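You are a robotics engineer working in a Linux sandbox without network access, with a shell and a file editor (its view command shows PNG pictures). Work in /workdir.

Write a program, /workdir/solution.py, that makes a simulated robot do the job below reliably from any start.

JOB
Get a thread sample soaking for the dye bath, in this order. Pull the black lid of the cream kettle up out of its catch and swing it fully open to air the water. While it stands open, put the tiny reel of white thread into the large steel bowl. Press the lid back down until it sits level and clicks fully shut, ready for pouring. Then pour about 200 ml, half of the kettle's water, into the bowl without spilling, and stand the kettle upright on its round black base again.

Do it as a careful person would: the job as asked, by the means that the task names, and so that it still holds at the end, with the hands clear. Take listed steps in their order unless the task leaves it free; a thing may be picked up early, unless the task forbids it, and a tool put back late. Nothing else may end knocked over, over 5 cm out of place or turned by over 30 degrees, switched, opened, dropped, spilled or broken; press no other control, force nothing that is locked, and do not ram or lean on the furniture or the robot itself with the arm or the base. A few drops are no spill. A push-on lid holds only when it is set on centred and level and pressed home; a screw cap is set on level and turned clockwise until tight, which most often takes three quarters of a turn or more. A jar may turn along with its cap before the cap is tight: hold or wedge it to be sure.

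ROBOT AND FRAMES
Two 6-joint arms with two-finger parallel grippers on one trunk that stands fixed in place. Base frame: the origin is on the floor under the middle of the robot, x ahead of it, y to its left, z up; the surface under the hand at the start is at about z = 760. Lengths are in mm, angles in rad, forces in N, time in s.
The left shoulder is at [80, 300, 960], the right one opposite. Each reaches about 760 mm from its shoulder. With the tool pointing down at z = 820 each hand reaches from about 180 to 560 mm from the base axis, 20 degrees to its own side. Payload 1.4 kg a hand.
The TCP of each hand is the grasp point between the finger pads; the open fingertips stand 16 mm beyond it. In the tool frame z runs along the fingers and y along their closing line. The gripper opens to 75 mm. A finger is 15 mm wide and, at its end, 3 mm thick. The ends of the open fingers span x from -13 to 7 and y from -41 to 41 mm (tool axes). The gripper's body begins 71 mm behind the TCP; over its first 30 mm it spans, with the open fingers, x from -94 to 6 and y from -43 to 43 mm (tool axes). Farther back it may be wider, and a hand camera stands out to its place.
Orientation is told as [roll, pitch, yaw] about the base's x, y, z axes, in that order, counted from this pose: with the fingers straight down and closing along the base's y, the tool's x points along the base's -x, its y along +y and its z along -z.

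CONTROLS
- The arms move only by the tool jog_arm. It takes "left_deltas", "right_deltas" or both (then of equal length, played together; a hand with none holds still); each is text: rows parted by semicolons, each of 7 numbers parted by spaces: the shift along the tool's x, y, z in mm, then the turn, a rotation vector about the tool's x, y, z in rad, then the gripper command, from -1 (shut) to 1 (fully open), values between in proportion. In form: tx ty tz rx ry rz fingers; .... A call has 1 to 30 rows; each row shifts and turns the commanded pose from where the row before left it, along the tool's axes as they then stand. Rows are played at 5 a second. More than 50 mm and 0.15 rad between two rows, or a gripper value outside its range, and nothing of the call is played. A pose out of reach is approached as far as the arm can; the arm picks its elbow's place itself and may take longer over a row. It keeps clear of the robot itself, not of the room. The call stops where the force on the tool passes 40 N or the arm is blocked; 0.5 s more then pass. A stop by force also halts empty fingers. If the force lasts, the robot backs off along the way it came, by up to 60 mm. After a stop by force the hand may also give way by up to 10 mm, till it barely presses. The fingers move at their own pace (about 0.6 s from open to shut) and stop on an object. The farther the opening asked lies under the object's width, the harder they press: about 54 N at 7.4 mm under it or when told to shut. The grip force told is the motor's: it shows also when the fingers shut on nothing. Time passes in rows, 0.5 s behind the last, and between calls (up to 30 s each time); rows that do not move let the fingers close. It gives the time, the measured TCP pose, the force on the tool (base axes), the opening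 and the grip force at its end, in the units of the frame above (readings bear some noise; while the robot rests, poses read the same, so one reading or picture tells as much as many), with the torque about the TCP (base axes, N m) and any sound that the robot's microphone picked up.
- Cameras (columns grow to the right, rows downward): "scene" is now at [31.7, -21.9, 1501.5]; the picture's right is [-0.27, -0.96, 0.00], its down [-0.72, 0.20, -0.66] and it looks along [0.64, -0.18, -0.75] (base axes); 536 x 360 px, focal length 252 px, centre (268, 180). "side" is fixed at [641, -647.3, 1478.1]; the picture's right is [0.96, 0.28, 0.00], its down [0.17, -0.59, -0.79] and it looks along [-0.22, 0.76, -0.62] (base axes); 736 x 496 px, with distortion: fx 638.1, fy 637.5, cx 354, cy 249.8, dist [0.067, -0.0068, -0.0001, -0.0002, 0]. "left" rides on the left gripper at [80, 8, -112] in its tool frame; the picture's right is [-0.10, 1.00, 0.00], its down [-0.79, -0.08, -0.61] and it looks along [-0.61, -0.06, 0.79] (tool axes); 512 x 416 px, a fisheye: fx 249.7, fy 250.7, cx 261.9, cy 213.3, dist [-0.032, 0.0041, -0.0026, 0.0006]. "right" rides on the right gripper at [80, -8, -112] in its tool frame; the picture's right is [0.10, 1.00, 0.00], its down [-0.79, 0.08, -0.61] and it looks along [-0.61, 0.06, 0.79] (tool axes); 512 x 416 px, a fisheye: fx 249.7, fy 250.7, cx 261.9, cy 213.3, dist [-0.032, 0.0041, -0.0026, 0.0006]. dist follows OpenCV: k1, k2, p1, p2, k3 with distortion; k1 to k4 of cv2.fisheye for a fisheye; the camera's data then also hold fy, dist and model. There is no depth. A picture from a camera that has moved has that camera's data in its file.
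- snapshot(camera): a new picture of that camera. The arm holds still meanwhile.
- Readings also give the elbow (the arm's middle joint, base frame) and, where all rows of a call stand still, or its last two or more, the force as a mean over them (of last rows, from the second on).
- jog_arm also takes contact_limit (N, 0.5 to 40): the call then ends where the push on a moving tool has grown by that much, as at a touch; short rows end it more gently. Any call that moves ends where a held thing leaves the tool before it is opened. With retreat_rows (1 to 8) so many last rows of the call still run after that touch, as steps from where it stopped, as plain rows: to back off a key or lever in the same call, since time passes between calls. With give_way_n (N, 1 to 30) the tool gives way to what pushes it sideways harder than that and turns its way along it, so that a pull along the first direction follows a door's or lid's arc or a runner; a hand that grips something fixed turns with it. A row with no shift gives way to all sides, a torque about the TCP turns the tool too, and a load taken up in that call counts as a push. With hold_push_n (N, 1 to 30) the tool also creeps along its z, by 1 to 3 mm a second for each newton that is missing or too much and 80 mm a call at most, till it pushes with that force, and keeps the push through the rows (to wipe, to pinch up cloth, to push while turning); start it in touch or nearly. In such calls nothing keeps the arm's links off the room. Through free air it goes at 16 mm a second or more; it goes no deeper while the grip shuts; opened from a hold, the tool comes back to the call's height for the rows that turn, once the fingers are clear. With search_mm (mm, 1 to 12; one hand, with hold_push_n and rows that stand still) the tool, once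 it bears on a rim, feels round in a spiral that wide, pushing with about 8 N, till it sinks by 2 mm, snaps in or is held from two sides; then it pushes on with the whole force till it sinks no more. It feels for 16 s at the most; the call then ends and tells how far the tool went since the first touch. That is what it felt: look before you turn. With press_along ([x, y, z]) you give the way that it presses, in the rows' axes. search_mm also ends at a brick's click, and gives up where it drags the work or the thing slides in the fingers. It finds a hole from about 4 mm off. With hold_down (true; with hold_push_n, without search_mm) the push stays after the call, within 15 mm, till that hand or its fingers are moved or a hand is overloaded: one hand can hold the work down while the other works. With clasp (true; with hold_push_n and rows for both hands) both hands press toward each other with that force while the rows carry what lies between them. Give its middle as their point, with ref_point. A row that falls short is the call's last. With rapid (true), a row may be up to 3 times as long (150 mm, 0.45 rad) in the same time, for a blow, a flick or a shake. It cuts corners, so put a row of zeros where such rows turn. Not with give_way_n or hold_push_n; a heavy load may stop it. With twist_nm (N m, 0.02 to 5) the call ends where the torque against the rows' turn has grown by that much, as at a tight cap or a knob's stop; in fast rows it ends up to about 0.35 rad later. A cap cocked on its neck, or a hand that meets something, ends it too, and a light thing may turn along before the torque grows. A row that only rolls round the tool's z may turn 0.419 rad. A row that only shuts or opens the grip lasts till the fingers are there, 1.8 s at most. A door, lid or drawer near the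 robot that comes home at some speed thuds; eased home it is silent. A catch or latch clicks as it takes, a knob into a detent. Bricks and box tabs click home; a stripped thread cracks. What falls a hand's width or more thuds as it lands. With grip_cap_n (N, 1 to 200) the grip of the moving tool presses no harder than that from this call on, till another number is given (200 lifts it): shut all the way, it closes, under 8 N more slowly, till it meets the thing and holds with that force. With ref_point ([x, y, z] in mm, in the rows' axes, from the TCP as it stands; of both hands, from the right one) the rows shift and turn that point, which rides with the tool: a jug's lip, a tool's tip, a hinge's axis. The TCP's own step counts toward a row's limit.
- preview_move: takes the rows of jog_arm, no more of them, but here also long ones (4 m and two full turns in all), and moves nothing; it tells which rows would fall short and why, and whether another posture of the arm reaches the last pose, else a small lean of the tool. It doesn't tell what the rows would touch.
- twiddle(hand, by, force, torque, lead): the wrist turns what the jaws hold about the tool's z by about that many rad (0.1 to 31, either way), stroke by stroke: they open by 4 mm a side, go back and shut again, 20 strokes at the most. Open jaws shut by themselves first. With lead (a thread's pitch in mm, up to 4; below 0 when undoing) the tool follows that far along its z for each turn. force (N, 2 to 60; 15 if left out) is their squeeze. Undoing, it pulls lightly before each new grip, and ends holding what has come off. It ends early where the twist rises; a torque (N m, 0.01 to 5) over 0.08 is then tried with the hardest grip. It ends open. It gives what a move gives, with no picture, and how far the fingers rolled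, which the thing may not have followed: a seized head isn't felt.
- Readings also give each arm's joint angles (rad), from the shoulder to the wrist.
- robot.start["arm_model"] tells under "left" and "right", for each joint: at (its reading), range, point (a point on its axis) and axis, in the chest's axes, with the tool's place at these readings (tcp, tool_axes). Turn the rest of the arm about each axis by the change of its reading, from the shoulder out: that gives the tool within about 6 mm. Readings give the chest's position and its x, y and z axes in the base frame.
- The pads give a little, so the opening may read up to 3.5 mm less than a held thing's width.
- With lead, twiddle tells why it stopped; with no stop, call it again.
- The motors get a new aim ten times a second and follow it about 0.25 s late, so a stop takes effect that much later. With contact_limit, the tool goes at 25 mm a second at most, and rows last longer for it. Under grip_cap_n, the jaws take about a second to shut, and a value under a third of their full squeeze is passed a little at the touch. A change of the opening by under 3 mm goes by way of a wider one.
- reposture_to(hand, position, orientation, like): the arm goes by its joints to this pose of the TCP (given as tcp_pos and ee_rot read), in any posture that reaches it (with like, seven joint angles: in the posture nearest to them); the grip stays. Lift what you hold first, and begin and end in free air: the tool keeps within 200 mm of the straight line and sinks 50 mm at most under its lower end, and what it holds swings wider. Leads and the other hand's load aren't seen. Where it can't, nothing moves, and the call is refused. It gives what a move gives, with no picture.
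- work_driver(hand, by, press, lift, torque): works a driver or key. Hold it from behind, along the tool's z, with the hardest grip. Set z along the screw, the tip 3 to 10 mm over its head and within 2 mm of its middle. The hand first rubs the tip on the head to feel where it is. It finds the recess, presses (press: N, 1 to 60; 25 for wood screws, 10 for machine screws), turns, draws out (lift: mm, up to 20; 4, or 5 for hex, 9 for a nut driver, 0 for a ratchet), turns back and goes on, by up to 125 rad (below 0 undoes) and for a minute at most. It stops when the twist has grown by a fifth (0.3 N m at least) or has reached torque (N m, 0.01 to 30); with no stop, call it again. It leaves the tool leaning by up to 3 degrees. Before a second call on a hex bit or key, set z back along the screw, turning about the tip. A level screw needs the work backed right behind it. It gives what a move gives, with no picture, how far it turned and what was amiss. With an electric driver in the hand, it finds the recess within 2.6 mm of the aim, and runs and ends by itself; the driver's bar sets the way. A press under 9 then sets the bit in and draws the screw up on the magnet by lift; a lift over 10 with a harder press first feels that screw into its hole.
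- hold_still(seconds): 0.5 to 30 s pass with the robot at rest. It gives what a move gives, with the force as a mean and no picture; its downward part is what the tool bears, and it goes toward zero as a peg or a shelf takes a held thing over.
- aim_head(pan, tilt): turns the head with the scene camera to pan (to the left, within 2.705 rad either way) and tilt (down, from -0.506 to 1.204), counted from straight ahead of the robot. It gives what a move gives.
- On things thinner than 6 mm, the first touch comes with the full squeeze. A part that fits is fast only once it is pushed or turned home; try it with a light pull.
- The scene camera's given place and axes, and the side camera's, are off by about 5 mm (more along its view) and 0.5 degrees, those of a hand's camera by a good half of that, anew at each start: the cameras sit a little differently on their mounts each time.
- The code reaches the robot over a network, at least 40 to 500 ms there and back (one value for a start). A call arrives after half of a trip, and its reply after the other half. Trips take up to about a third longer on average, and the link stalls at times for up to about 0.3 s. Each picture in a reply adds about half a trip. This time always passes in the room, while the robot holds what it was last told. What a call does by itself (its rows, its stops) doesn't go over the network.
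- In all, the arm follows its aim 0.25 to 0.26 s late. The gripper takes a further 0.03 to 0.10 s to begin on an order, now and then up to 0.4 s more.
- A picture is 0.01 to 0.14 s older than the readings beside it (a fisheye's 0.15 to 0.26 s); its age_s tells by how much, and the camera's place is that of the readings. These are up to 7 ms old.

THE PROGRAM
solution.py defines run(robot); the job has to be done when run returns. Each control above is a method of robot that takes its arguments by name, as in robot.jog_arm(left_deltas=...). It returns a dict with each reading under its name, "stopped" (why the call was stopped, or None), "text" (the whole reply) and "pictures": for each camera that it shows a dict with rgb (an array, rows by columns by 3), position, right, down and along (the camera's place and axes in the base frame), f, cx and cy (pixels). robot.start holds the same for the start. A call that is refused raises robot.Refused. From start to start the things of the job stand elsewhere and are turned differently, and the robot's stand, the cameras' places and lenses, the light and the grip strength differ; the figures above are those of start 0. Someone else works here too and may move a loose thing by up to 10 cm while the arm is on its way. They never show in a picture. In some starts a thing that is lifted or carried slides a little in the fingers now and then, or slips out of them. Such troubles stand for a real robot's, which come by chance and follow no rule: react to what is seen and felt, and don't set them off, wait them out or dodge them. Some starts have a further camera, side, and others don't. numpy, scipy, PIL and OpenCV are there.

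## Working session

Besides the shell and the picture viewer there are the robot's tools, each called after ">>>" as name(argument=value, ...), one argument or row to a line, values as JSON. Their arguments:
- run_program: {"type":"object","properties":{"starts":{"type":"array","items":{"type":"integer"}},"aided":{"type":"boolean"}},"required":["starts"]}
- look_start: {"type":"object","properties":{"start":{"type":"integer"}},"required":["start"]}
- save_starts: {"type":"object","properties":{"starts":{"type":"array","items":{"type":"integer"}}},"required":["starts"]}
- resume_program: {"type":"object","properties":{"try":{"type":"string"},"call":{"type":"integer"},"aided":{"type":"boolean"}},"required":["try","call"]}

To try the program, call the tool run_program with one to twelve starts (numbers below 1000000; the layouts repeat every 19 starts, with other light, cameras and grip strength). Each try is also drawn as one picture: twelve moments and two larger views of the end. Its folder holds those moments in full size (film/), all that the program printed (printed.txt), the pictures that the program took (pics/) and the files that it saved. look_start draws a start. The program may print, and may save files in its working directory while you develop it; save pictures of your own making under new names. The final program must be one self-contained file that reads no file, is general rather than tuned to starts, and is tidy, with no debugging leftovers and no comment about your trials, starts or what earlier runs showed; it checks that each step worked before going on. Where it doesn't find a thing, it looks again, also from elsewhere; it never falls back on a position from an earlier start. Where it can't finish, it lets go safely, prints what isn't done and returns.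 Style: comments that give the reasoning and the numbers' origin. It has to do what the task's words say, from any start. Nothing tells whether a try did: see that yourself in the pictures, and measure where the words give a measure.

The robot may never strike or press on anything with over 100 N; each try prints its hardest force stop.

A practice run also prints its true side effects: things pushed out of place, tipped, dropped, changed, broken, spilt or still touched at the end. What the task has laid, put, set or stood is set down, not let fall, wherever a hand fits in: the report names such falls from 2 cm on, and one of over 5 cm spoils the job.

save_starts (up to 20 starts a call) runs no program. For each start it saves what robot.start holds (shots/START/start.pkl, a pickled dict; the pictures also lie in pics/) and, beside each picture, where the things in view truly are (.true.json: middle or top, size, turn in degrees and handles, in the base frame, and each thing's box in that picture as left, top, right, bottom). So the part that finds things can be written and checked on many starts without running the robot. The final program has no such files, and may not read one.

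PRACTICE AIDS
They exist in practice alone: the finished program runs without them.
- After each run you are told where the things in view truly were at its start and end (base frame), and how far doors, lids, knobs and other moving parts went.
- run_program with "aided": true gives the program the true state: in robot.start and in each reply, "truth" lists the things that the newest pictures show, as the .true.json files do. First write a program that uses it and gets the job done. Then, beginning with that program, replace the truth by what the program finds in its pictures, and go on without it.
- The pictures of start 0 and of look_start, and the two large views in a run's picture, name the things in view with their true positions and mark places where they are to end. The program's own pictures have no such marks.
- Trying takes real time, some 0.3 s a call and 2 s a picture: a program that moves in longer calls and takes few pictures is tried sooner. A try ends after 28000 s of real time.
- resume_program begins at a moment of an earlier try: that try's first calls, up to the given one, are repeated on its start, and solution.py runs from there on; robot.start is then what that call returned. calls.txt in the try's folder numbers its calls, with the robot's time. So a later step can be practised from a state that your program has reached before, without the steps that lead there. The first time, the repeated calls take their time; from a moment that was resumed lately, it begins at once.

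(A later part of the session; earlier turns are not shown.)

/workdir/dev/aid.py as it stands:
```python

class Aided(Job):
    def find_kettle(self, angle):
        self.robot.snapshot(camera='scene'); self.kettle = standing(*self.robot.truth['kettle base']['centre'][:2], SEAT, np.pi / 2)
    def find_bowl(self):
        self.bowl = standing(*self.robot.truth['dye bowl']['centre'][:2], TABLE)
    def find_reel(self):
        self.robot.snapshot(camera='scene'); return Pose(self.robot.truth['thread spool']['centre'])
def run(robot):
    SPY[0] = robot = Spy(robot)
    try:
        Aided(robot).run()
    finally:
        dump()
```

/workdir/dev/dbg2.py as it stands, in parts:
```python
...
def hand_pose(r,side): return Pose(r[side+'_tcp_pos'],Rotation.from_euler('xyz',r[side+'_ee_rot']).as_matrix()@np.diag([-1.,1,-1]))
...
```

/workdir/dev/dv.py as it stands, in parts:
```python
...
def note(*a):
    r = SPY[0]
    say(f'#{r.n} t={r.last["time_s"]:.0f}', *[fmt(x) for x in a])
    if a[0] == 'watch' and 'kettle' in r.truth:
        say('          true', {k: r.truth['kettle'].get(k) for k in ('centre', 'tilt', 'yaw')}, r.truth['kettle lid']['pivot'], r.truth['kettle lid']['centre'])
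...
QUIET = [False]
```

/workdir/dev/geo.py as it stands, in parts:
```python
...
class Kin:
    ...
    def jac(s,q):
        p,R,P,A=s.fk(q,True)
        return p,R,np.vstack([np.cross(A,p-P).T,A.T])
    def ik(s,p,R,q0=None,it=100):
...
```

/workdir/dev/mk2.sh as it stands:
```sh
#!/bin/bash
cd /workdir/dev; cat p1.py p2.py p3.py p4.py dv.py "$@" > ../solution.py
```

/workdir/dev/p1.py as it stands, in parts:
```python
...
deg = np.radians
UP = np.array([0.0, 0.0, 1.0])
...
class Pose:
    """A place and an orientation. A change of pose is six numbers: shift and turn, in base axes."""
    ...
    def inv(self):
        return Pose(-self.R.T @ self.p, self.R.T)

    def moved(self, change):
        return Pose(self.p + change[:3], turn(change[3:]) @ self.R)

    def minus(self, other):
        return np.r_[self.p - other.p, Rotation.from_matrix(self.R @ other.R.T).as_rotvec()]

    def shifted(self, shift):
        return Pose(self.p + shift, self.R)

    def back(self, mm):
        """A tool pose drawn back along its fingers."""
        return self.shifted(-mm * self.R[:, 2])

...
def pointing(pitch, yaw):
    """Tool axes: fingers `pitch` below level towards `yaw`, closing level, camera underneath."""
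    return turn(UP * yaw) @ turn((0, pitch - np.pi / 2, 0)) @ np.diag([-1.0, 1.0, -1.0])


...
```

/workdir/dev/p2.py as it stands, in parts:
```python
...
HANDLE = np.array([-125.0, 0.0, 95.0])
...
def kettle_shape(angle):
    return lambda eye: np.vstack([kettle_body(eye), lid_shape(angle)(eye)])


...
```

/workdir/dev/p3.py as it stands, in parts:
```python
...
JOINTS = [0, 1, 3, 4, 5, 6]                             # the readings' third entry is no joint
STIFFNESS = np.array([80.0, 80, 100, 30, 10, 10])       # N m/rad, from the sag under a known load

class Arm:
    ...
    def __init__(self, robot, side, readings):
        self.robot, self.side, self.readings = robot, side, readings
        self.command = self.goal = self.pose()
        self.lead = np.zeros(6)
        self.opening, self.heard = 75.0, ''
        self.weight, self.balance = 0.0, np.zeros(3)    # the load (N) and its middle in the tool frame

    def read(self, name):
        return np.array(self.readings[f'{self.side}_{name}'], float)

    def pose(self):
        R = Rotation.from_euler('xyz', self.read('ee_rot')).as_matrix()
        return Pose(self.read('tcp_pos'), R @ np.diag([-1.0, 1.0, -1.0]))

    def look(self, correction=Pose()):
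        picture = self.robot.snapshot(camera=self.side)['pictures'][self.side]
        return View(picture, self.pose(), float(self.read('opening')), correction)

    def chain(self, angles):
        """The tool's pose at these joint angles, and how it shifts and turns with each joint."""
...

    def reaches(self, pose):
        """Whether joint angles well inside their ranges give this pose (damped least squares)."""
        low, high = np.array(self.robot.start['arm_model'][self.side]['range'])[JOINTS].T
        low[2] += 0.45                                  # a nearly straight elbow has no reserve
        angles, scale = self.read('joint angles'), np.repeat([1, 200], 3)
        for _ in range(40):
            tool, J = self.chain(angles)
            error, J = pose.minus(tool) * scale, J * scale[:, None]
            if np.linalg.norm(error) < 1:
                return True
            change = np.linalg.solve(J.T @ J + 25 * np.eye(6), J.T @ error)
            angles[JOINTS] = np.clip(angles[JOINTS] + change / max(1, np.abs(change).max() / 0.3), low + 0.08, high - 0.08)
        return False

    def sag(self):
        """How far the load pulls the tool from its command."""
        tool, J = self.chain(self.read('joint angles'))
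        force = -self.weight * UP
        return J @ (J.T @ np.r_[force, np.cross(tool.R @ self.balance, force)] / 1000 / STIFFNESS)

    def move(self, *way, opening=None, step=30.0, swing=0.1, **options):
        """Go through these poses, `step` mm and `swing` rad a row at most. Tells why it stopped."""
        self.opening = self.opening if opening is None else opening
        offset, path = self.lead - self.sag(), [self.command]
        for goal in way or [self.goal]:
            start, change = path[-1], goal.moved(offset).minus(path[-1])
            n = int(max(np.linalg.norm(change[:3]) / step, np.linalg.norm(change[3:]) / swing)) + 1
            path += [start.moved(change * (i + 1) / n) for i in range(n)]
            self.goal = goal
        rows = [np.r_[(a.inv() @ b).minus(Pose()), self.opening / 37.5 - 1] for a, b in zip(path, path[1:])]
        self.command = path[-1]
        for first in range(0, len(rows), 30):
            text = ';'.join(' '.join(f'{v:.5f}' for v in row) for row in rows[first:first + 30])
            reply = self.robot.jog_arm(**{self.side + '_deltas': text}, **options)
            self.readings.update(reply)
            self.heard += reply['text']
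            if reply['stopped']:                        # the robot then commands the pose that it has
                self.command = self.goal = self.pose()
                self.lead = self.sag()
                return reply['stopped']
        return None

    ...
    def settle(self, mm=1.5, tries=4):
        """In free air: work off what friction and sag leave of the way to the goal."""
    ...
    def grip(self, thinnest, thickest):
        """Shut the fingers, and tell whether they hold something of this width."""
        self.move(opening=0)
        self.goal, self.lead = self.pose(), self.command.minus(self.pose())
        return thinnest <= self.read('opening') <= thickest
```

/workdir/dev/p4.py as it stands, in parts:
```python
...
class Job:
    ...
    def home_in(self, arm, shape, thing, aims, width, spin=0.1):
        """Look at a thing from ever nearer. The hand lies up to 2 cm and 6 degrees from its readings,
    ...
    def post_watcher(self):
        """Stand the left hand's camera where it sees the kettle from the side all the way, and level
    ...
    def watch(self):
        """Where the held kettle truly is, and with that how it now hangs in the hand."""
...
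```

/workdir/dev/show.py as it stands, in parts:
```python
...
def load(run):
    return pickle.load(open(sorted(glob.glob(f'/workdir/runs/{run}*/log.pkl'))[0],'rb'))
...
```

```bash
cd /workdir; grep -v 'fit #' runs/009_start0/notes.txt | cut -c1-250
```

```text
#18 t=31 lid angle 80.00
#33 t=52 place pitch 72
#42 t=67 down [left [601.4 135.8 791.4] err [ 1.1  0.7 -1.9] [-0.2  0.3  0.2] lag [ 3.   0.9 -4.7] [0.  0.  0.2] F [-4.6  1.5  1.5] op 26.0]
   !! 58 95.4 None ['heard: click']
#59 t=96 click True 0
#63 t=101 lid angle 0.00
#63 t=101 post [ 340.  130. 1025.] True
#65 t=105 levelled <[ 560.2 -139.9  776. ] [ 0.4  0.5 91.6]> <[580.6 117.8 760. ] [-1.  -0.3 -0. ]>
#73 t=118 handle True [right [ 573.2 -268.5  860.6] err [0. 0. 0.] [0. 0. 0.] lag [-0.1  0.8 -3.4] [ 2.   0.7 -0.6] F [-1.4  0.2  1.9] op 22.1]
#75 t=118 watch 0.82 <[ 559.2 -138.4  776.9] [ 1.  -0.9 91.9]> -0.90 [right [ 573.2 -268.5  860.6] err [0. 0. 0.] [0. 0. 0.] lag [-0.1  0.8 -3.4] [ 2.   0.7 -0.6] F [-1.4  0.2  1.9] op 22.1]
          true {'centre': [561.0, -174.0, 874.0], 'tilt': 1, 'yaw': -88.0} [561.0, -205.0, 975.0] [560.0, -147.0, 975.0]
#77 t=121 watch 0.82 <[ 559.3 -138.3  777. ] [ 1.  -0.8 92. ]> -0.84 [right [ 573.6 -268.   861.1] err [-0.4 -0.5 -0.5] [-0.   0.1 -0.1] lag [ 5.2  2.9 10.7] [ 3.8 -1.6 -0.7] F [-3.3  0.6  2.9] op 22.1]
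          true {'centre': [561.0, -174.0, 874.0], 'tilt': 1, 'yaw': -88.0} [562.0, -205.0, 975.0] [560.0, -147.0, 975.0]
#79 t=123 watch 0.82 <[ 560.1 -138.8  777.5] [ 0.9 -0.9 91.7]> -0.87 [right [ 574.  -267.5  861.7] err [-0.8 -1.  -1.1] [-0.3  0.   0.1] lag [10.5  5.  24.7] [ 5.4 -4.  -0.5] F [-2.4 -0.2 -3.1] op 22.0]
          true {'centre': [561.0, -174.0, 874.0], 'tilt': 1, 'yaw': -88.0} [562.0, -206.0, 975.0] [561.0, -148.0, 976.0]
#81 t=125 watch 0.82 <[ 561.1 -138.6  779.3] [ 0.6 -1.1 91.1]> -1.12 [right [ 574.2 -267.8  861.3] err [-1.  -0.7 -0.7] [-1.1 -0.1  0.5] lag [14.8  7.4 37. ] [ 6.1 -6.1 -0.2] F [-3.4 -0.2 -4.3] op 22.0]
          true {'centre': [562.0, -175.0, 875.0], 'tilt': 2, 'yaw': -89.0} [564.0, -208.0, 975.0] [563.0, -150.0, 977.0]
#83 t=127 watch 0.77 <[ 562.3 -137.6  780.4] [ 1.1 -1.7 90.6]> -1.69 [right [ 575.7 -267.6  861.1] err [-2.5 -0.9 -0.5] [-1.6 -0.7  0.8] lag [16.8  8.8 46.2] [ 6.7 -8.1  0. ] F [-3.8 -0.5 -5.9] op 22.0]
          true {'centre': [564.0, -176.0, 876.0], 'tilt': 2, 'yaw': -89.0} [566.0, -209.0, 975.0] [566.0, -151.0, 977.0]
#85 t=130 watch 0.80 <[ 563.3 -137.2  781.2] [ 1.3 -2.1 90.2]> -2.08 [right [ 576.9 -267.5  861.3] err [-3.7 -1.  -0.7] [-2.1 -0.8  1. ] lag [19.4 10.4 55.2] [ 7.4 -9.8  0.2] F [-4.8 -1.3 -5.9] op 22.0]
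          true {'centre': [566.0, -176.0, 876.0], 'tilt': 3, 'yaw': -90.0} [568.0, -210.0, 975.0] [569.0, -152.0, 978.0]
#87 t=132 watch 0.79 <[ 563.3 -137.2  781.1] [ 1.3 -1.8 90.2]> -1.81 [right [ 577.5 -266.9  862.3] err [-2.1  0.9  6.8] [-1.8 -1.3  1.2] lag [18.5 11.7 62.5] [  6.2 -10.9   1. ] F [  3.4  -0.4 -10.8] op 22.0]
          true {'centre': [566.0, -175.0, 876.0], 'tilt': 3, 'yaw': -90.0} [569.0, -210.0, 975.0] [569.0, -152.0, 978.0]
#89 t=134 watch 0.77 <[ 560.2 -137.4  780.2] [ 1.6 -0.4 89.7]> -0.39 [right [ 574.5 -265.3  864.8] err [ 1.7 -0.5 16.7] [-0.5 -3.   0.2] lag [20.8 11.  77.2] [  6.4 -13.4   0.9] F [  2.7   0.3 -14. ] op 22.1]
          true {'centre': [564.0, -173.0, 876.0], 'tilt': 2, 'yaw': -90.0} [567.0, -205.0, 976.0] [567.0, -147.0, 977.0]
#91 t=136 watch 0.79 <[ 548.3 -138.4  782.9] [ 4.4  0.6 91.2]> 0.56 [right [ 567.9 -265.7  870. ] err [ 9.  -0.2 31.8] [ 0.6 -4.9  0.4] lag [ 29.4  11.6 103. ] [  7.1 -17.2   1.3] F [ -0.4   0.7 -13.8] op 22.1]
          true {'centre': [556.0, -172.0, 879.0], 'tilt': 4, 'yaw': -89.0} [564.0, -202.0, 980.0] [563.0, -144.0, 980.0]
   !! 92 139.8 stopped in row 6 (right hand): the arm was blocked; the commanded pose is now the measured one ['stops so far: 1', 'stopped in row 6 (right hand): the arm was blocked; the commanded pose is now the measured one']
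#93 t=140 watch 0.82 <[ 528.4 -149.8  784.5] [ 6.7  2.2 91.3]> 2.18 [right [ 550.1 -273.7  873.4] err [0. 0. 0.] [0. 0. 0.] lag [0. 0. 0.] [0. 0. 0.] F [-3.4  0.7 -2.4] op 22.0]
          true {'centre': [539.0, -180.0, 882.0], 'tilt': 6, 'yaw': -89.0} [550.0, -206.0, 984.0] [549.0, -148.0, 981.0]
#95 t=144 watch 0.77 <[ 499.9 -163.7  819.4] [13.7  7.3 89.8]> 7.56 [right [ 531.9 -282.2  917.1] err [41.4 15.9 84.7] [  4.6 -14.3   0.8] lag [41.4 15.9 84.7] [  4.6 -14.3   0.8] F [ -0.4  -0.6 -17.6] op 22.1]
          true {'centre': [523.0, -187.0, 916.0], 'tilt': 15, 'yaw': -90.0} [547.0, -206.0, 1017.0] [547.0, -148.0, 1010.0]
   !! 96 148.6 stopped in row 13 (right hand): the arm was blocked; the commanded pose is now the measured one ['stops so far: 2', 'stopped in row 13 (right hand): the arm was blocked; the commanded pose is now the measured one']
#97 t=149 watch 0.75 <[530.3 -89.2 808.4] [14.5 15.5 89.2]> 15.94 [right [ 560.5 -188.7  917.3] err [0. 0. 0.] [0. 0. 0.] lag [0. 0. 0.] [0. 0. 0.] F [-2.2 -1.6 -4.2] op 21.7]
          true {'centre': [554.0, -96.0, 907.0], 'tilt': 20, 'yaw': -91.0} [579.0, -101.0, 1009.0] [580.0, -45.0, 995.0]
   !! 98 153.0 stopped in row 10 (right hand): the arm was blocked; the commanded pose is now the measured one ['stops so far: 3', 'stopped in row 10 (right hand): the arm was blocked; the commanded pose is now the measured one']
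#99 t=153 watch 0.76 <[ 517.2 -100.9  809.4] [16.2 19.6 89.2]> 20.32 [right [ 550.8 -191.5  923.3] err [0. 0. 0.] [0. 0. 0.] lag [0. 0. 0.] [0. 0. 0.] F [-4.8 -3.  -1.8] op 21.8]
          true {'centre': [543.0, -101.0, 907.0], 'tilt': 24, 'yaw': -91.0} [571.0, -99.0, 1009.0] [573.0, -44.0, 990.0]
#101 t=157 watch 0.79 <[ 531.3 -120.9  841.2] [14.  27.8 94. ]> 28.56 [right [ 570.6 -190.7  971.3] err [29.4 18.2 82.6] [  6.7 -12.8   0.4] lag [29.4 18.2 82.6] [  6.7 -12.8   0.4] F [ -5.4  -1.7 -16.6] op 21.8]
          true {'centre': [553.0, -104.0, 939.0], 'tilt': 30, 'yaw': -86.0} [575.0, -84.0, 1040.0] [572.0, -33.0, 1014.0]
   !! 102 160.5 stopped in row 5 (right hand): the arm was blocked; the commanded pose is now the measured one ['stops so far: 4', 'stopped in row 5 (right hand): the arm was blocked; the commanded pose is now the measured one']
#103 t=160 watch 0.71 <[ 518.5 -154.2  825.7] [17.7 37.3 96.9]> 38.61 [right [ 563.3 -200.4  959.1] err [0. 0. 0.] [0. 0. 0.] lag [0. 0. 0.] [0. 0. 0.] F [-1.5 -1.9 -4.7] op 21.0]
          true {'centre': [545.0, -121.0, 917.0], 'tilt': 40, 'yaw': -83.0} [572.0, -84.0, 1012.0] [566.0, -38.0, 978.0]
#105 t=164 watch 0.74 <[ 540.  -149.8  845.7] [14.2 42.3 99.1]> 43.22 [right [ 581.1 -180.   986.9] err [21.   9.  51.4] [ 2.9 -8.2  0.2] lag [21.   9.  51.4] [ 2.9 -8.2  0.2] F [-11.3  -4.2 -17.2] op 21.2]
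          true {'centre': [557.0, -108.0, 935.0], 'tilt': 43, 'yaw': -81.0} [574.0, -62.0, 1029.0] [568.0, -19.0, 990.0]
   !! 106 167.1 stopped in row 4 (right hand): the arm was blocked; the commanded pose is now the measured one ['stops so far: 5', 'stopped in row 4 (right hand): the arm was blocked; the commanded pose is now the measured one']
#107 t=167 watch 0.73 <[ 536.6 -160.2  833.1] [ 13.9  47.9 101. ]> 48.74 [right [ 575.1 -175.9  973.7] err [0. 0. 0.] [0. 0. 0.] lag [0. 0. 0.] [0. 0. 0.] F [-2.9 -1.7 -3.2] op 20.8]
          true {'centre': [549.0, -109.0, 918.0], 'tilt': 48, 'yaw': -79.0} [563.0, -54.0, 1007.0] [556.0, -15.0, 965.0]
#109 t=170 watch 0.75 <[ 548.1 -161.7  848.7] [ 14.8  54.7 103.1]> 55.62 [right [ 585.3 -159.8  992.1] err [17.4  5.5 50.1] [ 2.3 -7.8 -0.5] lag [17.4  5.5 50.1] [ 2.3 -7.8 -0.5] F [ -6.4  -4.3 -14.1] op 21.3]
          true {'centre': [559.0, -100.0, 927.0], 'tilt': 55, 'yaw': -77.0} [570.0, -35.0, 1009.0] [562.0, -2.0, 962.0]
#111 t=173 watch 0.73 <[ 567.7 -158.8  880.8] [  9.2  59.4 100.3]> 59.72 [right [ 595.  -145.9 1026.6] err [ 7.8  2.  24.7] [ 1.8 -4.3 -1.1] lag [18.2  3.1 62.3] [ 2.8 -9.9 -1.5] F [ -9.3  -5.1 -16.4] op 21.3]
          true {'centre': [571.0, -92.0, 955.0], 'tilt': 59, 'yaw': -79.0} [574.0, -21.0, 1033.0] [569.0, 9.0, 984.0]
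#113 t=176 watch 0.74 <[ 580.2 -160.4  904.7] [ 3.5 63.5 95.7]> 63.57 [right [ 599.9 -139.7 1050.5] err [2.9 4.  7.7] [ 1.4 -1.5 -0.7] lag [16.1  3.5 66.8] [  3.3 -10.6  -2.1] F [ -7.4  -4.4 -14.8] op 21.3]
          true {'centre': [579.0, -89.0, 975.0], 'tilt': 62, 'yaw': -84.0} [577.0, -14.0, 1048.0] [575.0, 13.0, 997.0]
#115 t=178 watch 0.72 <[ 589.7 -154.4  924.3] [-1.7 66.3 90.4]> 66.34 [right [ 604.1 -127.5 1069.5] err [-0.7 -0.6 -4.2] [ 0.3  0.6 -0.2] lag [12.3 -0.9 62.7] [ 2.7 -9.7 -2.3] F [ -8.   -5.2 -16.7] op 21.3]
          true {'centre': [587.0, -80.0, 991.0], 'tilt': 65, 'yaw': -89.0} [584.0, -1.0, 1061.0] [584.0, 23.0, 1008.0]
#117 t=181 watch 0.73 <[ 586.9 -154.9  929.9] [-1.7 69.  89.7]> 68.99 [right [ 602.  -121.5 1073.5] err [ 1.5  0.4 -3.3] [-0.1  0.5 -0.2] lag [11.6 -2.5 62.4] [ 2.3 -9.5 -2.7] F [ -7.4  -6.2 -16.8] op 21.3]
          true {'centre': [585.0, -77.0, 993.0], 'tilt': 68, 'yaw': -89.0} [582.0, 5.0, 1059.0] [582.0, 27.0, 1005.0]
#119 t=184 watch 0.73 <[ 591.7 -153.8  936.3] [-1.7 71.7 90.3]> 71.68 [right [ 605.5 -113.3 1077.7] err [-1.9  0.2 -3. ] [-0.3  0.5 -0.3] lag [ 8.3 -3.7 59.9] [ 1.7 -8.9 -3. ] F [-13.7 -10.3 -18.9] op 21.3]
          true {'centre': [588.0, -72.0, 996.0], 'tilt': 70, 'yaw': -88.0} [584.0, 12.0, 1058.0] [584.0, 32.0, 1003.0]
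#121 t=186 watch 0.73 <[ 590.4 -153.   940.2] [-0.2 74.1 91.7]> 74.11 [right [ 604.8 -106.4 1080.3] err [-2.1 -0.9 -3.2] [ 0.3  0.3 -0.5] lag [ 5.8 -5.9 58.2] [ 1.6 -8.7 -3.4] F [ -9.1  -7.3 -16.8] op 21.3]
          true {'centre': [587.0, -69.0, 996.0], 'tilt': 73, 'yaw': -87.0} [584.0, 18.0, 1055.0] [583.0, 35.0, 999.0]
#123 t=188 watch 0.73 <[ 589.7 -152.7  945.3] [-1.5 76.1 89.9]> 76.08 [right [ 603.1 -100.6 1083.9] err [-1.1 -0.7 -2.6] [0.  0.3 0.1] lag [ 4.6 -7.5 56.3] [ 1.1 -8.3 -3.2] F [ -1.3  -2.  -13.5] op 21.3]
          true {'centre': [586.0, -66.0, 998.0], 'tilt': 75, 'yaw': -88.0} [583.0, 23.0, 1053.0] [583.0, 38.0, 997.0]
#125 t=190 watch 0.73 <[ 588.2 -154.   940. ] [ 1.1 76.7 92.7]> 76.74 [right [ 602.6 -100.2 1077.7] err [-1.2 -0.3  3.7] [ 0.8 -0.1  0. ] lag [ 2.9 -8.6 60.6] [ 1.6 -8.4 -3.3] F [ -9.9  -7.5 -16.9] op 21.3]
          true {'centre': [585.0, -67.0, 992.0], 'tilt': 76, 'yaw': -86.0} [582.0, 23.0, 1046.0] [581.0, 38.0, 990.0]
#127 t=196 watch 0.73 <[ 588.4 -153.6  940.6] [ 0.2 76.8 91.8]> 76.79 [right [ 602.6 -100.2 1077.7] err [-1.2 -0.3  3.7] [ 0.8 -0.1  0. ] lag [ 2.9 -8.6 60.6] [ 1.6 -8.4 -3.3] F [ -9.9  -7.5 -16.9] op 21.3]
          true {'centre': [585.0, -67.0, 992.0], 'tilt': 76, 'yaw': -87.0} [582.0, 24.0, 1047.0] [581.0, 38.0, 990.0]
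#129 t=199 watch 0.71 <[ 574.3 -158.1  902.7] [  9.7  69.7 100.6]> 69.95 [right [ 598.  -123.1 1045.3] err [ 4.2  0.3 22.7] [ 2.1 -3.1  0.4] lag [ 8.1 -6.4 70.9] [  3.1 -10.1  -2.6] F [14.6  9.5 -8.4] op 21.3]
          true {'centre': [576.0, -79.0, 964.0], 'tilt': 69, 'yaw': -80.0} [577.0, 4.0, 1029.0] [574.0, 25.0, 974.0]
   !! 130 202.1 stopped in row 5 (right hand): the arm was blocked; the commanded pose is now the measured one ['stops so far: 6', 'stopped in row 5 (right hand): the arm was blocked; the commanded pose is now the measured one']
#131 t=202 watch 0.77 <[ 535.7 -172.9  843.5] [ 21.5  59.9 110. ]> 61.65 [right [ 577.7 -156.2  981.9] err [0. 0. 0.] [0. 0. 0.] lag [0. 0. 0.] [0. 0. 0.] F [-1.4  1.6 -5.2] op 21.3]
          true {'centre': [548.0, -102.0, 914.0], 'tilt': 61, 'yaw': -71.0} [559.0, -30.0, 989.0] [549.0, -1.0, 940.0]
   !! 132 206.2 stopped in row 7 (right hand): the arm was blocked; the commanded pose is now the measured one ['stops so far: 7', 'stopped in row 7 (right hand): the arm was blocked; the commanded pose is now the measured one']
#133 t=206 watch 0.73 <[ 546.4 -160.2  834.3] [ 13.4  49.4 101.2]> 50.21 [right [ 584.5 -172.7  973.8] err [0. 0. 0.] [0. 0. 0.] lag [0. 0. 0.] [0. 0. 0.] F [-0.4  0.3 -0.4] op 20.8]
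          true {'centre': [558.0, -106.0, 918.0], 'tilt': 50, 'yaw': -78.0} [570.0, -49.0, 1006.0] [563.0, -11.0, 962.0]
#135 t=210 watch 0.71 <[ 531.2 -144.8  825.4] [17.3 37.1 99.3]> 38.34 [right [ 580.  -187.8  959.2] err [24.4 15.6 81.2] [  6.4 -12.4   0.8] lag [24.4 15.6 81.2] [  6.4 -12.4   0.8] F [ -1.5  -0.2 -11.2] op 21.0]
          true {'centre': [554.0, -111.0, 917.0], 'tilt': 39, 'yaw': -80.0} [578.0, -74.0, 1013.0] [571.0, -28.0, 978.0]
   !! 136 213.9 stopped in row 9 (right hand): the arm was blocked; the commanded pose is now the measured one ['stops so far: 8', 'stopped in row 9 (right hand): the arm was blocked; the commanded pose is now the measured one']
#137 t=214 watch 0.74 <[ 530.9 -113.9  816.5] [20.3 25.7 90.4]> 27.18 [right [ 576.2 -185.   935.4] err [0. 0. 0.] [0. 0. 0.] lag [0. 0. 0.] [0. 0. 0.] F [-1.6  0.2 -6.9] op 21.0]
          true {'centre': [564.0, -104.0, 911.0], 'tilt': 32, 'yaw': -89.0} [600.0, -92.0, 1010.0] [600.0, -39.0, 985.0]
   !! 138 218.5 stopped in row 12 (right hand): the arm was blocked; the commanded pose is now the measured one ['stops so far: 9', 'stopped in row 12 (right hand): the arm was blocked; the commanded pose is now the measured one']
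#139 t=218 watch 0.18 <[560.3 -41.1 842. ] [ 8.5  7.1 94.7]> 7.15 [right [ 596.9 -148.8  946.7] err [0. 0. 0.] [0. 0. 0.] lag [0. 0. 0.] [0. 0. 0.] F [-1.5  0.6 -0.9] op 20.3]
          true {'centre': [586.0, -85.0, 914.0], 'tilt': 45, 'yaw': -99.0} [643.0, -73.0, 1002.0] [651.0, -25.0, 970.0]
#141 t=223 watch 0.22 <[ 539.9 -149.2  830.8] [12.   8.9 89.1]> 9.11 [right [ 565.3 -256.7  938.9] err [14.3  2.3 64.1] [  1.  -10.2   2. ] lag [14.3  2.3 64.1] [  1.  -10.2   2. ] F [  4.6   1.1 -11.4] op 20.3]
          true {'centre': [563.0, -185.0, 912.0], 'tilt': 37, 'yaw': -102.0} [612.0, -185.0, 1005.0] [623.0, -133.0, 981.0]
#143 t=225 watch 0.21 <[ 522.5 -136.8  856.5] [  1.7  -0.5 101.6]> -0.51 [right [ 572.2 -247.6  942.2] err [ 7.4 -6.8  0.8] [-0.3 -1.5 -2.3] lag [14.5 -5.9 34.6] [-0.4 -7.3 -0.2] F [-0.1  1.1 -1.6] op 20.0]
          true {'centre': [561.0, -179.0, 913.0], 'tilt': 37, 'yaw': -98.0} [606.0, -170.0, 1008.0] [614.0, -119.0, 981.0]
#145 t=228 watch 0.18 <[ 581.9 -125.   861.9] [-1.2 -1.6 89.4]> -1.64 [right [ 585.1 -251.6  939.4] err [ -5.5  -2.8 -36.4] [-1.1  5.1 -2.9] lag [ 5.9 -9.9 -3.6] [-2.3 -1.3 -2.7] F [-0.3 -0.6  3.3] op 20.0]
          true {'centre': [564.0, -183.0, 913.0], 'tilt': 36, 'yaw': -94.0} [608.0, -172.0, 1007.0] [612.0, -120.0, 981.0]
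#147 t=230 watch 0.31 <[ 577.7 -173.4  810.3] [-0.7 12.  90.8]> 11.98 [right [ 597.  -266.9  927. ] err [-17.4  12.5 -39. ] [1.2 7.4 2.3] lag [ -8.9   0.5 -31.7] [-1.4  4.5 -0. ] F [-3.7 -2.2  7.3] op 19.9]
          true {'centre': [567.0, -196.0, 909.0], 'tilt': 33, 'yaw': -89.0} [610.0, -191.0, 1005.0] [609.0, -137.0, 984.0]
#149 t=233 watch 0.80 <[ 544.2 -161.3  789. ] [ 7.6  5.6 96.4]> 5.66 [right [ 588.  -266.   883.2] err [-8.4 11.6 -5.2] [1.2 2.8 2.1] lag [ -9.7   7.8 -22.3] [-0.6  4.2  1.3] F [ 0.6 -2.8  1.3] op 19.9]
          true {'centre': [559.0, -185.0, 887.0], 'tilt': 9, 'yaw': -83.0} [575.0, -205.0, 989.0] [568.0, -147.0, 984.0]
#151 t=236 watch 0.79 <[ 559.7 -138.4  784.2] [ 0.1  0.8 94. ]> 0.82 [right [ 587.7 -254.4  871.6] err [-3.2 -1.6 -1. ] [ 0.3  0.1 -0.8] lag [ -9.2   4.4 -24. ] [-0.4  3.8  0.2] F [-1.4 -3.4  6.8] op 20.0]
          true {'centre': [561.0, -172.0, 881.0], 'tilt': 0, 'yaw': -86.0} [563.0, -202.0, 982.0] [560.0, -144.0, 982.0]
#153 t=238 watch 0.80 <[ 560.3 -138.7  784.3] [-0.1  0.9 93.5]> 0.93 [right [ 588.4 -255.3  872.1] err [-4.5 -2.  -8.4] [-0.1  2.2 -0.1] lag [-10.9  -1.  -31. ] [-0.5  5.4 -0.6] F [-0.3 -0.5  4.6] op 19.9]
          true {'centre': [561.0, -172.0, 881.0], 'tilt': 0, 'yaw': -87.0} [563.0, -202.0, 982.0] [560.0, -144.0, 982.0]
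#155 t=240 watch 0.79 <[ 560.2 -138.7  784.3] [-0.   0.9 93.3]> 0.90 [right [ 588.5 -255.5  871.9] err [-4.6 -1.8 -8.2] [-0.2  2.6 -0. ] lag [-12.8  -2.3 -38.5] [-1.6  6.2 -0.7] F [ 1.8 -1.2  4.5] op 19.9]
          true {'centre': [561.0, -172.0, 881.0], 'tilt': 0, 'yaw': -87.0} [563.0, -202.0, 982.0] [560.0, -144.0, 982.0]
#157 t=243 watch 0.81 <[ 560.4 -138.6  784.2] [-0.   0.9 93.3]> 0.89 [right [ 588.6 -255.4  871.6] err [-4.7 -1.9 -7.9] [-0.2  2.9  0.1] lag [-15.2  -3.  -47.2] [-2.6  7.3 -0.6] F [-1.  -2.1  9. ] op 19.9]
          true {'centre': [561.0, -172.0, 881.0], 'tilt': 0, 'yaw': -87.0} [563.0, -202.0, 982.0] [560.0, -144.0, 982.0]
#159 t=245 watch 0.82 <[ 560.6 -138.9  784. ] [ 0.   1.  93.3]> 0.95 [right [ 588.8 -255.3  871.4] err [-4.9 -2.  -7.7] [-0.2  3.1  0.3] lag [-17.6  -3.6 -55.9] [-3.7  8.3 -0.4] F [-1.  -1.7 11.6] op 19.9]
          true {'centre': [561.0, -172.0, 881.0], 'tilt': 0, 'yaw': -87.0} [563.0, -202.0, 982.0] [560.0, -144.0, 982.0]
#161 t=248 watch 0.81 <[ 560.6 -138.7  784. ] [ 0.   0.9 93.2]> 0.95 [right [ 589.1 -255.3  871.2] err [-5.2 -2.  -7.5] [-0.2  3.6  0.3] lag [-20.1  -4.1 -64.8] [-4.7  9.6 -0.4] F [-4.  -0.6 11.5] op 19.9]
          true {'centre': [561.0, -172.0, 881.0], 'tilt': 0, 'yaw': -87.0} [563.0, -201.0, 982.0] [560.0, -143.0, 982.0]
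```

```bash
cd /workdir/dev; sed -n '84,93p;128,131p' ../runs/009_start0/calls.txt | cut -c1-220; cat > t9.py <<'EOF'
exec(open('p1.py').read()+open('p2.py').read()+open('p3.py').read())
from dbg2 import *
import geo,re,sys
np.set_printoptions(precision=2,suppress=True,linewidth=200)
L={e['n']:e for e in pickle.load(open('/workdir/runs/009_start0/log.pkl','rb'))}
d=pickle.load(open('/workdir/shots/0/start.pkl','rb')); k=geo.Kin(d['arm_model']['right'])
for l in open('/workdir/runs/009_start0/notes.txt'):
    m=re.match(r'#(\d+) .*watch.*lag \[(.*?)\] \[(.*?)\] F',l)
    if not m: continue
    n=int(m[1]); lag=np.r_[np.array(m[2].split(),float),np.radians(np.array(m[3].split(),float))]
    if not lag.any() or n>130: continue
    r=L[n]['read']; H=hand_pose(r,'right'); C=H.moved(lag); q=np.array(r['right_joint angles'])[JOINTS]
    qc,e=k.ik(C.p,C.R,q); _,_,J=k.jac(q)
    K=Pose(*L[n]['fits'][0]['pose']); com=K((-8,0,70))-H.p; F=np.array([0,0,10.]); tau=J.T@np.r_[F,np.cross(com,F)]/1000
    print(n,'q',q,'dq',np.degrees(qc-q),'tau10',tau,round(e,1))
EOF
python3 t9.py
```

```text
84 129.7 s jog_arm
85 130.0 s snapshot
86 131.7 s jog_arm
87 132.0 s snapshot
88 133.9 s jog_arm
89 134.2 s snapshot
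90 136.3 s jog_arm
91 136.6 s snapshot
92 139.8 s jog_arm
93 140.1 s snapshot
128 198.8 s jog_arm
129 199.1 s snapshot
130 202.1 s jog_arm
131 202.4 s snapshot
75 q [ 0.08  0.63  2.3  -1.17  1.61 -0.07] dq [-0.05  0.27 -0.23  0.45  0.17  2.09] tau10 [ 0.   -4.91 -3.36 -2.25 -0.21  1.16] 0.0
77 q [ 0.08  0.63  2.3  -1.17  1.61 -0.07] dq [-0.01 -0.54 -0.64 -0.66  0.02  3.68] tau10 [ 0.   -4.91 -3.36 -2.25 -0.2   1.16] 0.0
79 q [ 0.08  0.62  2.29 -1.17  1.61 -0.06] dq [-0.02 -1.11 -1.18 -1.96 -0.17  5.11] tau10 [ 0.   -4.92 -3.38 -2.25 -0.2   1.15] 0.0
81 q [ 0.08  0.62  2.29 -1.16  1.61 -0.05] dq [ 0.08 -1.62 -1.67 -3.04 -0.42  5.65] tau10 [ 0.   -4.93 -3.38 -2.26 -0.2   1.16] 0.0
83 q [ 0.08  0.62  2.29 -1.15  1.62 -0.04] dq [ 0.15 -1.82 -1.75 -4.78 -0.66  6.02] tau10 [ 0.   -4.94 -3.4  -2.25 -0.21  1.16] 0.0
85 q [ 0.08  0.62  2.28 -1.13  1.62 -0.03] dq [ 0.21 -1.93 -2.01 -6.15 -0.78  6.58] tau10 [ 0.   -4.95 -3.42 -2.25 -0.22  1.16] 0.0
87 q [ 0.08  0.62  2.28 -1.13  1.62 -0.03] dq [ 0.27 -2.74 -1.65 -6.89 -1.18  5.12] tau10 [ 0.   -4.95 -3.42 -2.24 -0.22  1.16] 0.0
89 q [ 0.08  0.58  2.28 -1.06  1.6  -0.06] dq [ 0.09 -3.65 -1.53 -8.71 -1.3   5.18] tau10 [ 0.   -4.93 -3.47 -2.22 -0.25  1.14] 0.0
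91 q [ 0.07  0.52  2.27 -0.93  1.58 -0.07] dq [ -0.1   -4.86  -2.86 -10.11  -2.28   5.5 ] tau10 [ 0.   -4.84 -3.54 -2.13 -0.33  1.13] 0.0
95 q [ 0.07  0.23  2.12 -0.19  1.61 -0.16] dq [ 0.6  -2.56 -5.9  -6.07 -1.76  3.09] tau10 [ 0.   -4.45 -3.84 -1.67 -0.59  0.92] 0.0
101 q [ 0.29  0.38  1.63  0.25  1.72 -0.43] dq [ 0.27 -2.73 -5.66 -5.57 -1.63  2.19] tau10 [ 0.   -5.05 -4.06 -1.59 -0.36  0.57] 0.0
105 q [ 0.33  0.41  1.55  0.31  1.75 -0.69] dq [ 0.14 -1.08 -4.3  -3.27 -0.07  0.02] tau10 [ 0.   -5.06 -4.   -1.51 -0.14  0.33] 0.0
109 q [ 0.41  0.48  1.44  0.39  1.85 -0.85] dq [ 0.04 -1.44 -4.   -2.74  1.07 -0.46] tau10 [ 0.   -5.1  -3.88 -1.37  0.13  0.1 ] 0.0
111 q [ 0.44  0.49  1.35  0.41  1.92 -0.93] dq [ 0.04 -1.09 -5.19 -4.02  2.18 -0.59] tau10 [ 0.   -5.24 -4.   -1.48  0.24  0.02] 0.0
113 q [ 0.47  0.5   1.29  0.42  1.98 -0.98] dq [ 0.26 -0.64 -6.38 -4.17  2.97 -0.31] tau10 [ 0.   -5.32 -4.06 -1.53  0.34 -0.04] 0.0
115 q [ 0.5   0.54  1.19  0.46  2.06 -1.  ] dq [ 0.09 -0.5  -6.18 -3.65  3.15 -0.89] tau10 [ 0.   -5.41 -4.05 -1.54  0.42 -0.09] 0.0
117 q [ 0.52  0.56  1.14  0.5   2.1  -1.02] dq [-0.02 -0.2  -6.79 -3.05  3.68 -1.11] tau10 [ 0.   -5.39 -3.97 -1.47  0.49 -0.14] 0.0
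119 q [ 0.54  0.61  1.07  0.53  2.13 -1.05] dq [ 0.14 -0.09 -6.9  -2.16  4.38 -1.11] tau10 [ 0.   -5.42 -3.92 -1.42  0.55 -0.19] 0.0
121 q [ 0.56  0.64  1.01  0.57  2.17 -1.07] dq [ 0.13 -0.5  -6.07 -2.3   4.73 -1.11] tau10 [ 0.   -5.4  -3.83 -1.34  0.61 -0.24] 0.0
123 q [ 0.58  0.66  0.97  0.6   2.21 -1.09] dq [ 0.05 -0.61 -5.58 -2.32  4.67 -1.55] tau10 [ 0.   -5.39 -3.77 -1.28  0.67 -0.29] 0.0
125 q [ 0.58  0.66  0.99  0.59  2.21 -1.09] dq [ 0.06 -1.21 -5.65 -1.65  4.59 -1.1 ] tau10 [ 0.   -5.37 -3.75 -1.26  0.69 -0.3 ] 0.0
127 q [ 0.58  0.66  0.99  0.59  2.21 -1.09] dq [-0.04 -1.2  -5.79 -1.57  4.51 -1.18] tau10 [ 0.   -5.37 -3.75 -1.26  0.69 -0.3 ] 0.0
129 q [ 0.52  0.58  1.18  0.51  2.09 -1.01] dq [-0.23 -2.86 -4.56 -3.25  3.3  -0.61] tau10 [ 0.   -5.28 -3.83 -1.31  0.51 -0.15] 0.0
```

```bash
cd /workdir/dev; sed -i "s/print(n,'q',q.*/tr=-J.T@np.r_[np.array(r['right_wrist_force'])\/1000,np.zeros(3)]-J.T@np.r_[0,0,0,r['right_wrist_torque']]; print(n,'dq',np.degrees(qc-q),'tau read',tr,'tau10',tau[1:])/" t9.py; python3 t9.py; python3 - <<'EOF'
import pickle
L={e['n']:e for e in pickle.load(open('/workdir/runs/009_start0/log.pkl','rb'))}
print(L[93]['read']['text']); print(L[127]['read']['text'])
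EOF
```

```text
75 dq [-0.05  0.27 -0.23  0.45  0.17  2.09] tau read [-0.09  0.48 -0.11 -0.01 -0.1   0.41] tau10 [-4.91 -3.36 -2.25 -0.21  1.16]
77 dq [-0.01 -0.54 -0.64 -0.66  0.02  3.68] tau read [-0.57  0.84 -0.3   0.11  0.15  0.66] tau10 [-4.91 -3.36 -2.25 -0.2   1.16]
79 dq [-0.02 -1.11 -1.18 -1.96 -0.17  5.11] tau read [-0.18 -1.97 -2.   -1.11  0.03  0.84] tau10 [-4.92 -3.38 -2.25 -0.2   1.15]
81 dq [ 0.08 -1.62 -1.67 -3.04 -0.42  5.65] tau read [-0.11 -2.52 -2.59 -1.33 -0.09  0.96] tau10 [-4.93 -3.38 -2.26 -0.2   1.16]
83 dq [ 0.15 -1.82 -1.75 -4.78 -0.66  6.02] tau read [ 0.06 -3.18 -3.09 -1.55 -0.17  1.01] tau10 [-4.94 -3.4  -2.25 -0.21  1.16]
85 dq [ 0.21 -1.93 -2.01 -6.15 -0.78  6.58] tau read [ 0.4  -3.3  -3.44 -1.66 -0.27  1.09] tau10 [-4.95 -3.42 -2.25 -0.22  1.16]
87 dq [ 0.27 -2.74 -1.65 -6.89 -1.18  5.12] tau read [ 0.31 -4.94 -2.56 -2.04 -0.24  0.95] tau10 [-4.95 -3.42 -2.24 -0.22  1.16]
89 dq [ 0.09 -3.65 -1.53 -8.71 -1.3   5.18] tau read [-0.01 -6.22 -3.58 -2.41 -0.21  0.88] tau10 [-4.93 -3.47 -2.22 -0.25  1.14]
91 dq [ -0.1   -4.86  -2.86 -10.11  -2.28   5.5 ] tau read [-0.33 -6.44 -4.72 -2.71 -0.2   0.94] tau10 [-4.84 -3.54 -2.13 -0.33  1.13]
95 dq [ 0.6  -2.56 -5.9  -6.07 -1.76  3.09] tau read [ 0.26 -7.86 -6.9  -3.04 -0.67  0.99] tau10 [-4.45 -3.84 -1.67 -0.59  0.92]
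101 dq [ 0.27 -2.73 -5.66 -5.57 -1.63  2.19] tau read [ 0.3  -8.18 -7.94 -3.55 -0.48  0.5 ] tau10 [-5.05 -4.06 -1.59 -0.36  0.57]
105 dq [ 0.14 -1.08 -4.3  -3.27 -0.07  0.02] tau read [ 0.84 -8.34 -9.43 -4.68 -0.52  0.06] tau10 [-5.06 -4.   -1.51 -0.14  0.33]
109 dq [ 0.04 -1.44 -4.   -2.74  1.07 -0.46] tau read [ 1.26 -6.8  -6.85 -3.1  -0.17 -0.16] tau10 [-5.1  -3.88 -1.37  0.13  0.1 ]
111 dq [ 0.04 -1.09 -5.19 -4.02  2.18 -0.59] tau read [ 1.26 -7.89 -8.32 -4.11 -0.2  -0.33] tau10 [-5.24 -4.   -1.48  0.24  0.02]
113 dq [ 0.26 -0.64 -6.38 -4.17  2.97 -0.31] tau read [ 1.16 -7.1  -7.22 -3.52 -0.12 -0.31] tau10 [-5.32 -4.06 -1.53  0.34 -0.04]
115 dq [ 0.09 -0.5  -6.18 -3.65  3.15 -0.89] tau read [ 1.41 -7.89 -7.77 -3.77 -0.03 -0.51] tau10 [-5.41 -4.05 -1.54  0.42 -0.09]
117 dq [-0.02 -0.2  -6.79 -3.05  3.68 -1.11] tau read [ 2.   -7.91 -7.66 -3.69 -0.06 -0.55] tau10 [-5.39 -3.97 -1.47  0.49 -0.14]
119 dq [ 0.14 -0.09 -6.9  -2.16  4.38 -1.11] tau read [ 2.94 -8.1  -8.96 -4.82 -0.53 -0.81] tau10 [-5.42 -3.92 -1.42  0.55 -0.19]
121 dq [ 0.13 -0.5  -6.07 -2.3   4.73 -1.11] tau read [ 2.15 -7.56 -7.37 -3.66 -0.08 -0.75] tau10 [-5.4  -3.83 -1.34  0.61 -0.24]
123 dq [ 0.05 -0.61 -5.58 -2.32  4.67 -1.55] tau read [ 0.77 -7.03 -5.3  -2.05  0.68 -0.41] tau10 [-5.39 -3.77 -1.28  0.67 -0.29]
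125 dq [ 0.06 -1.21 -5.65 -1.65  4.59 -1.1 ] tau read [ 1.97 -7.57 -7.41 -3.7   0.02 -0.75] tau10 [-5.37 -3.75 -1.26  0.69 -0.3 ]
127 dq [-0.04 -1.2  -5.79 -1.57  4.51 -1.18] tau read [ 0.06 -7.19 -5.22 -1.88  0.92 -0.42] tau10 [-5.37 -3.75 -1.26  0.69 -0.3 ]
129 dq [-0.23 -2.86 -4.56 -3.25  3.3  -0.61] tau read [-2.57 -5.96 -0.91  1.41  2.08  0.19] tau10 [-5.28 -3.83 -1.31  0.51 -0.15]
time_s: 139.8
left_tcp_pos: [341.9, 129.9, 1023.1]
left_ee_rot: [0.021, -1.243, -0.524]
left_wrist_force: [0.2, -0.6, -0.9]
left_wrist_torque: [-0.02, 0.0, 0.02]
left_opening: 74.7
left_grasp_force: 0.1
left_joint angles: [0.576, -0.621, 0.0, 2.56, -0.038, 1.642, 0.017]
left_elbow: [-51.0, 372.1, 1176.1]
right_tcp_pos: [550.1, -273.7, 873.4]
right_ee_rot: [-0.294, -1.093, 0.374]
right_wrist_force: [-3.4, 0.7, -2.4]
right_wrist_torque: [-0.31, -0.31, 0.04]
right_opening: 22.0
right_grasp_force: 54.4
right_joint angles: [0.075, 0.401, 0.0, 2.234, -0.607, 1.597, -0.136]
right_elbow: [181.6, -291.8, 1203.9]
right joints allow a turn about the tool's z of: [2.094, -1.92]
chest position: [0.2, 0.1, 959.9]
chest axes: [[1.0, 0.0, -0.0001], [0.0, 1.0, 0.0], [0.0001, 0.0, 1.0]]
head pan, tilt: [0.051, 0.902]
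stops so far: 1
stopped in row 6 (right hand): the arm was blocked; the commanded pose is now the measured one
time_s: 196.2
left_tcp_pos: [341.9, 129.9, 1023.2]
left_ee_rot: [0.021, -1.243, -0.524]
left_wrist_force: [0.2, 0.5, 0.1]
left_mean force: [-0.01, 0.04, 0.0]
left_wrist_torque: [-0.02, -0.01, -0.04]
left_opening: 74.7
left_grasp_force: 0.1
left_joint angles: [0.576, -0.621, 0.0, 2.56, -0.038, 1.642, 0.017]
left_elbow: [-51.0, 372.1, 1176.1]
right_tcp_pos: [602.6, -99.9, 1078.3]
right_ee_rot: [-1.049, -0.033, 1.377]
right_wrist_force: [-1.0, -0.6, -13.6]
right_mean force: [-1.51, -1.55, -13.56]
right_wrist_torque: [-0.12, -0.16, 0.07]
right_opening: 21.3
right_grasp_force: 53.9
right_joint angles: [0.581, 0.661, 0.0, 0.991, 0.586, 2.208, -1.093]
right_elbow: [211.7, -199.2, 1168.2]
chest position: [0.3, 0.1, 959.9]
chest axes: [[1.0, 0.0, -0.0002], [0.0, 1.0, 0.0], [0.0002, 0.0, 1.0]]
head pan, tilt: [0.051, 0.902]
stops so far: 5
```

```bash
cd /workdir/dev; python3 - <<'EOF'
s=open('p3.py').read()
a=s.index("    def reaches"); b=s.index("    def move(")
s=s[:a]+'''    def posture(self, pose):
        """Joint angles well inside their ranges for a pose (damped least squares), and the miss."""
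        low, high = np.array(self.robot.start['arm_model'][self.side]['range'])[JOINTS].T
        low[2] += 0.45                                  # a nearly straight elbow has no reserve
        angles, scale = self.read('joint angles'), np.repeat([1, 200], 3)
        for _ in range(40):
            tool, J = self.chain(angles)
            error, J = pose.minus(tool) * scale, J * scale[:, None]
            if np.linalg.norm(error) < 1:
                break
            change = np.linalg.solve(J.T @ J + 25 * np.eye(6), J.T @ error)
            angles[JOINTS] = np.clip(angles[JOINTS] + change / max(1, np.abs(change).max() / 0.3), low + 0.08, high - 0.08)
        return angles, np.linalg.norm(error)

    def reaches(self, pose):
        return self.posture(pose)[1] < 1

    def braced(self, goal):
        """The command that holds the load at `goal`: each joint is bent against its share of it."""
        if not self.weight:
            return goal
        angles, lift = self.posture(goal)[0], self.weight * UP
        tool, J = self.chain(angles)
        angles[JOINTS] += J.T @ np.r_[lift, np.cross(tool.R @ self.balance, lift)] / 1000 / STIFFNESS
        return goal.moved(self.chain(angles)[0].minus(tool))

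'''+s[b:]
s=s.replace("[80.0, 80, 100, 30, 10, 10]","[80.0, 80, 80, 10, 10, 10]")
s=s.replace("offset, path = self.lead - self.sag(), [self.command]","path = [self.command]")
s=s.replace("goal.moved(offset).minus(path[-1])","self.braced(goal).moved(self.lead).minus(path[-1])")
s=s.replace("self.lead = self.sag()","self.lead = np.zeros(6)")
open('p3.py','w').write(s)
s=open('dv.py').read()
s+='''
def joints(a):
    q = a.read('joint angles'); here = a.chain(q)[0]
    qc = a.posture(here.moved(a.command.minus(a.pose())))[0]
    tool, J = a.chain(q); lift = 10 * UP
    tau = J.T @ np.r_[lift, np.cross(tool.R @ a.balance, lift)] / 1000
    return 'dq', np.degrees(qc - q)[JOINTS], 'dq10', np.degrees(tau / STIFFNESS), 'q', np.round(q[JOINTS], 2).tolist()
'''
open('dv.py','w').write(s)
EOF
cat aid.py > e7.py; cat >> e7.py <<'EOF'
def _run(self):
    for arm in (self.right, self.left):
        arm.move(arm.goal.shifted((-40, 0, 130)))
    self.find_kettle(0); self.find_bowl(); self.post_watcher()
    def at_handle(back):
        return lambda kettle: kettle @ Pose(HANDLE, pointing(deg(10), deg(-90))).back(back)
    arm = self.right; arm.opening = 55
    kettle = self.home_in(arm, kettle_shape(0), self.kettle, [at_handle(120), at_handle(45)], 9)
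    arm.move(at_handle(-10)(kettle), step=10); arm.settle(); arm.grip(17, 26); arm.look()
    self.hold = arm.pose().inv() @ self.kettle; QUIET[0] = True
    self.watch()
    arm.balance = self.hold((-8, 0, 70))
    def rep(tag):
        p = arm.pose(); r = self.robot.hold_still(seconds=1); arm.readings.update(r)
        note(tag, 'crept', arm.pose().p - p.p, 'mean', r['right_mean force'], *joints(arm)); self.watch()
    for weight in (2, 4, 6, 7.5, 9, 10, 11, 12):
        arm.weight = weight
        arm.move(step=8, swing=0.03); rep(f'W{weight}')
    g = arm.goal
    for h in (10, 20, 35, 50, 80, 130, 200, 150, 100, 200):
        if arm.move(g.shifted(UP * h), step=10): break
        rep(f'H{h}')
Aided.run = _run
EOF
./mk2.sh e7.py
```

```text
(no output)
```

>>> run_program(
  starts=[0],
  aided=true,
)

```text
start 0: the program ran to its end; ended at 71 s after 39 calls; force stops 0; side effects: kettle is still touched; picture: runs/010_start0/film.png
truly, at the start (base frame, mm): kettle lid middle [561.0, -143.0, 975.0], turned to -0.0 degrees (shut 0.0, open 82.0); thread spool middle [393.0, 220.0, 781.0], turned -48.0 degrees; dye bowl middle [580.0, 120.0, 822.0], turned -90.0 degrees; kettle middle [560.0, -171.0, 874.0], turned -90.0 degrees; kettle switch middle [463.0, -195.0, 798.0], turned to 0.0 degrees (shut 0.0, open 14.0); kettle plug middle [540.0, -380.0, 781.0], turned -90.0 degrees; kettle base cord middle [569.0, -268.0, 769.0]; kettle base middle [560.0, -140.0, 771.0], turned -90.0 degrees; ball winder core middle [740.0, -180.0, 807.0], turned -90.0 degrees; ball winder core middle [800.0, -260.0, 807.0], turned -90.0 degrees; ball winder crank middle [660.0, -620.0, 823.0], turned to 0.0 degrees (shut 0.0, open 360.0); taut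 yarn hank middle [676.0, 600.0, 813.0], turned -90.0 degrees
truly, at the end (base frame, mm): kettle lid middle [556.0, -146.0, 975.0], turned to -0.0 degrees (shut 0.0, open 82.0); thread spool middle [393.0, 220.0, 781.0], turned -48.0 degrees; dye bowl middle [580.0, 120.0, 822.0], turned -90.0 degrees; kettle middle [555.0, -174.0, 874.0], turned -92.0 degrees; kettle base top [560.0, -140.0, 777.0], turned 0.0 degrees; kettle base cord middle [569.0, -268.0, 769.0]; kettle plug middle [540.0, -380.0, 781.0], turned -90.0 degrees; kettle switch middle [457.0, -195.0, 798.0], turned to 0.0 degrees (shut 0.0, open 14.0); kettle base middle [560.0, -140.0, 771.0], turned -90.0 degrees; ball winder core middle [740.0, -180.0, 807.0], turned -90.0 degrees; ball winder core middle [800.0, -260.0, 807.0], turned -90.0 degrees; empty spool middle [800.0, -40.0, 811.0], turned -90.0 degrees; full spool middle [870.0, -110.0, 811.0], turned -90.0 degrees; ball winder crank middle [660.0, -620.0, 823.0], turned to 0.0 degrees (shut 0.0, open 360.0); ball winder chuck middle [810.0, -548.0, 811.0], turned to 0.0 degrees (shut 0.0, open 360.0); empty spool middle [820.0, 40.0, 811.0], turned -90.0 degrees
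truly, parts that move: kettle lid turns from 0 (shut) to 82 (open) degrees: -0 at the start, -0 to -0 on the way, -0 at the end; kettle switch turns from 0 (shut) to 14 (open) degrees: 0 at the start, 0 to 0 on the way, 0 at the end; ball winder crank turns from 0 (shut) to 360 (open) degrees: 0 at the start, 0 to 0 on the way, 0 at the end; ball winder chuck turns from 0 (shut) to 360 (open) degrees: 0 at the start, 0 to 0 on the way, 0 at the end
```

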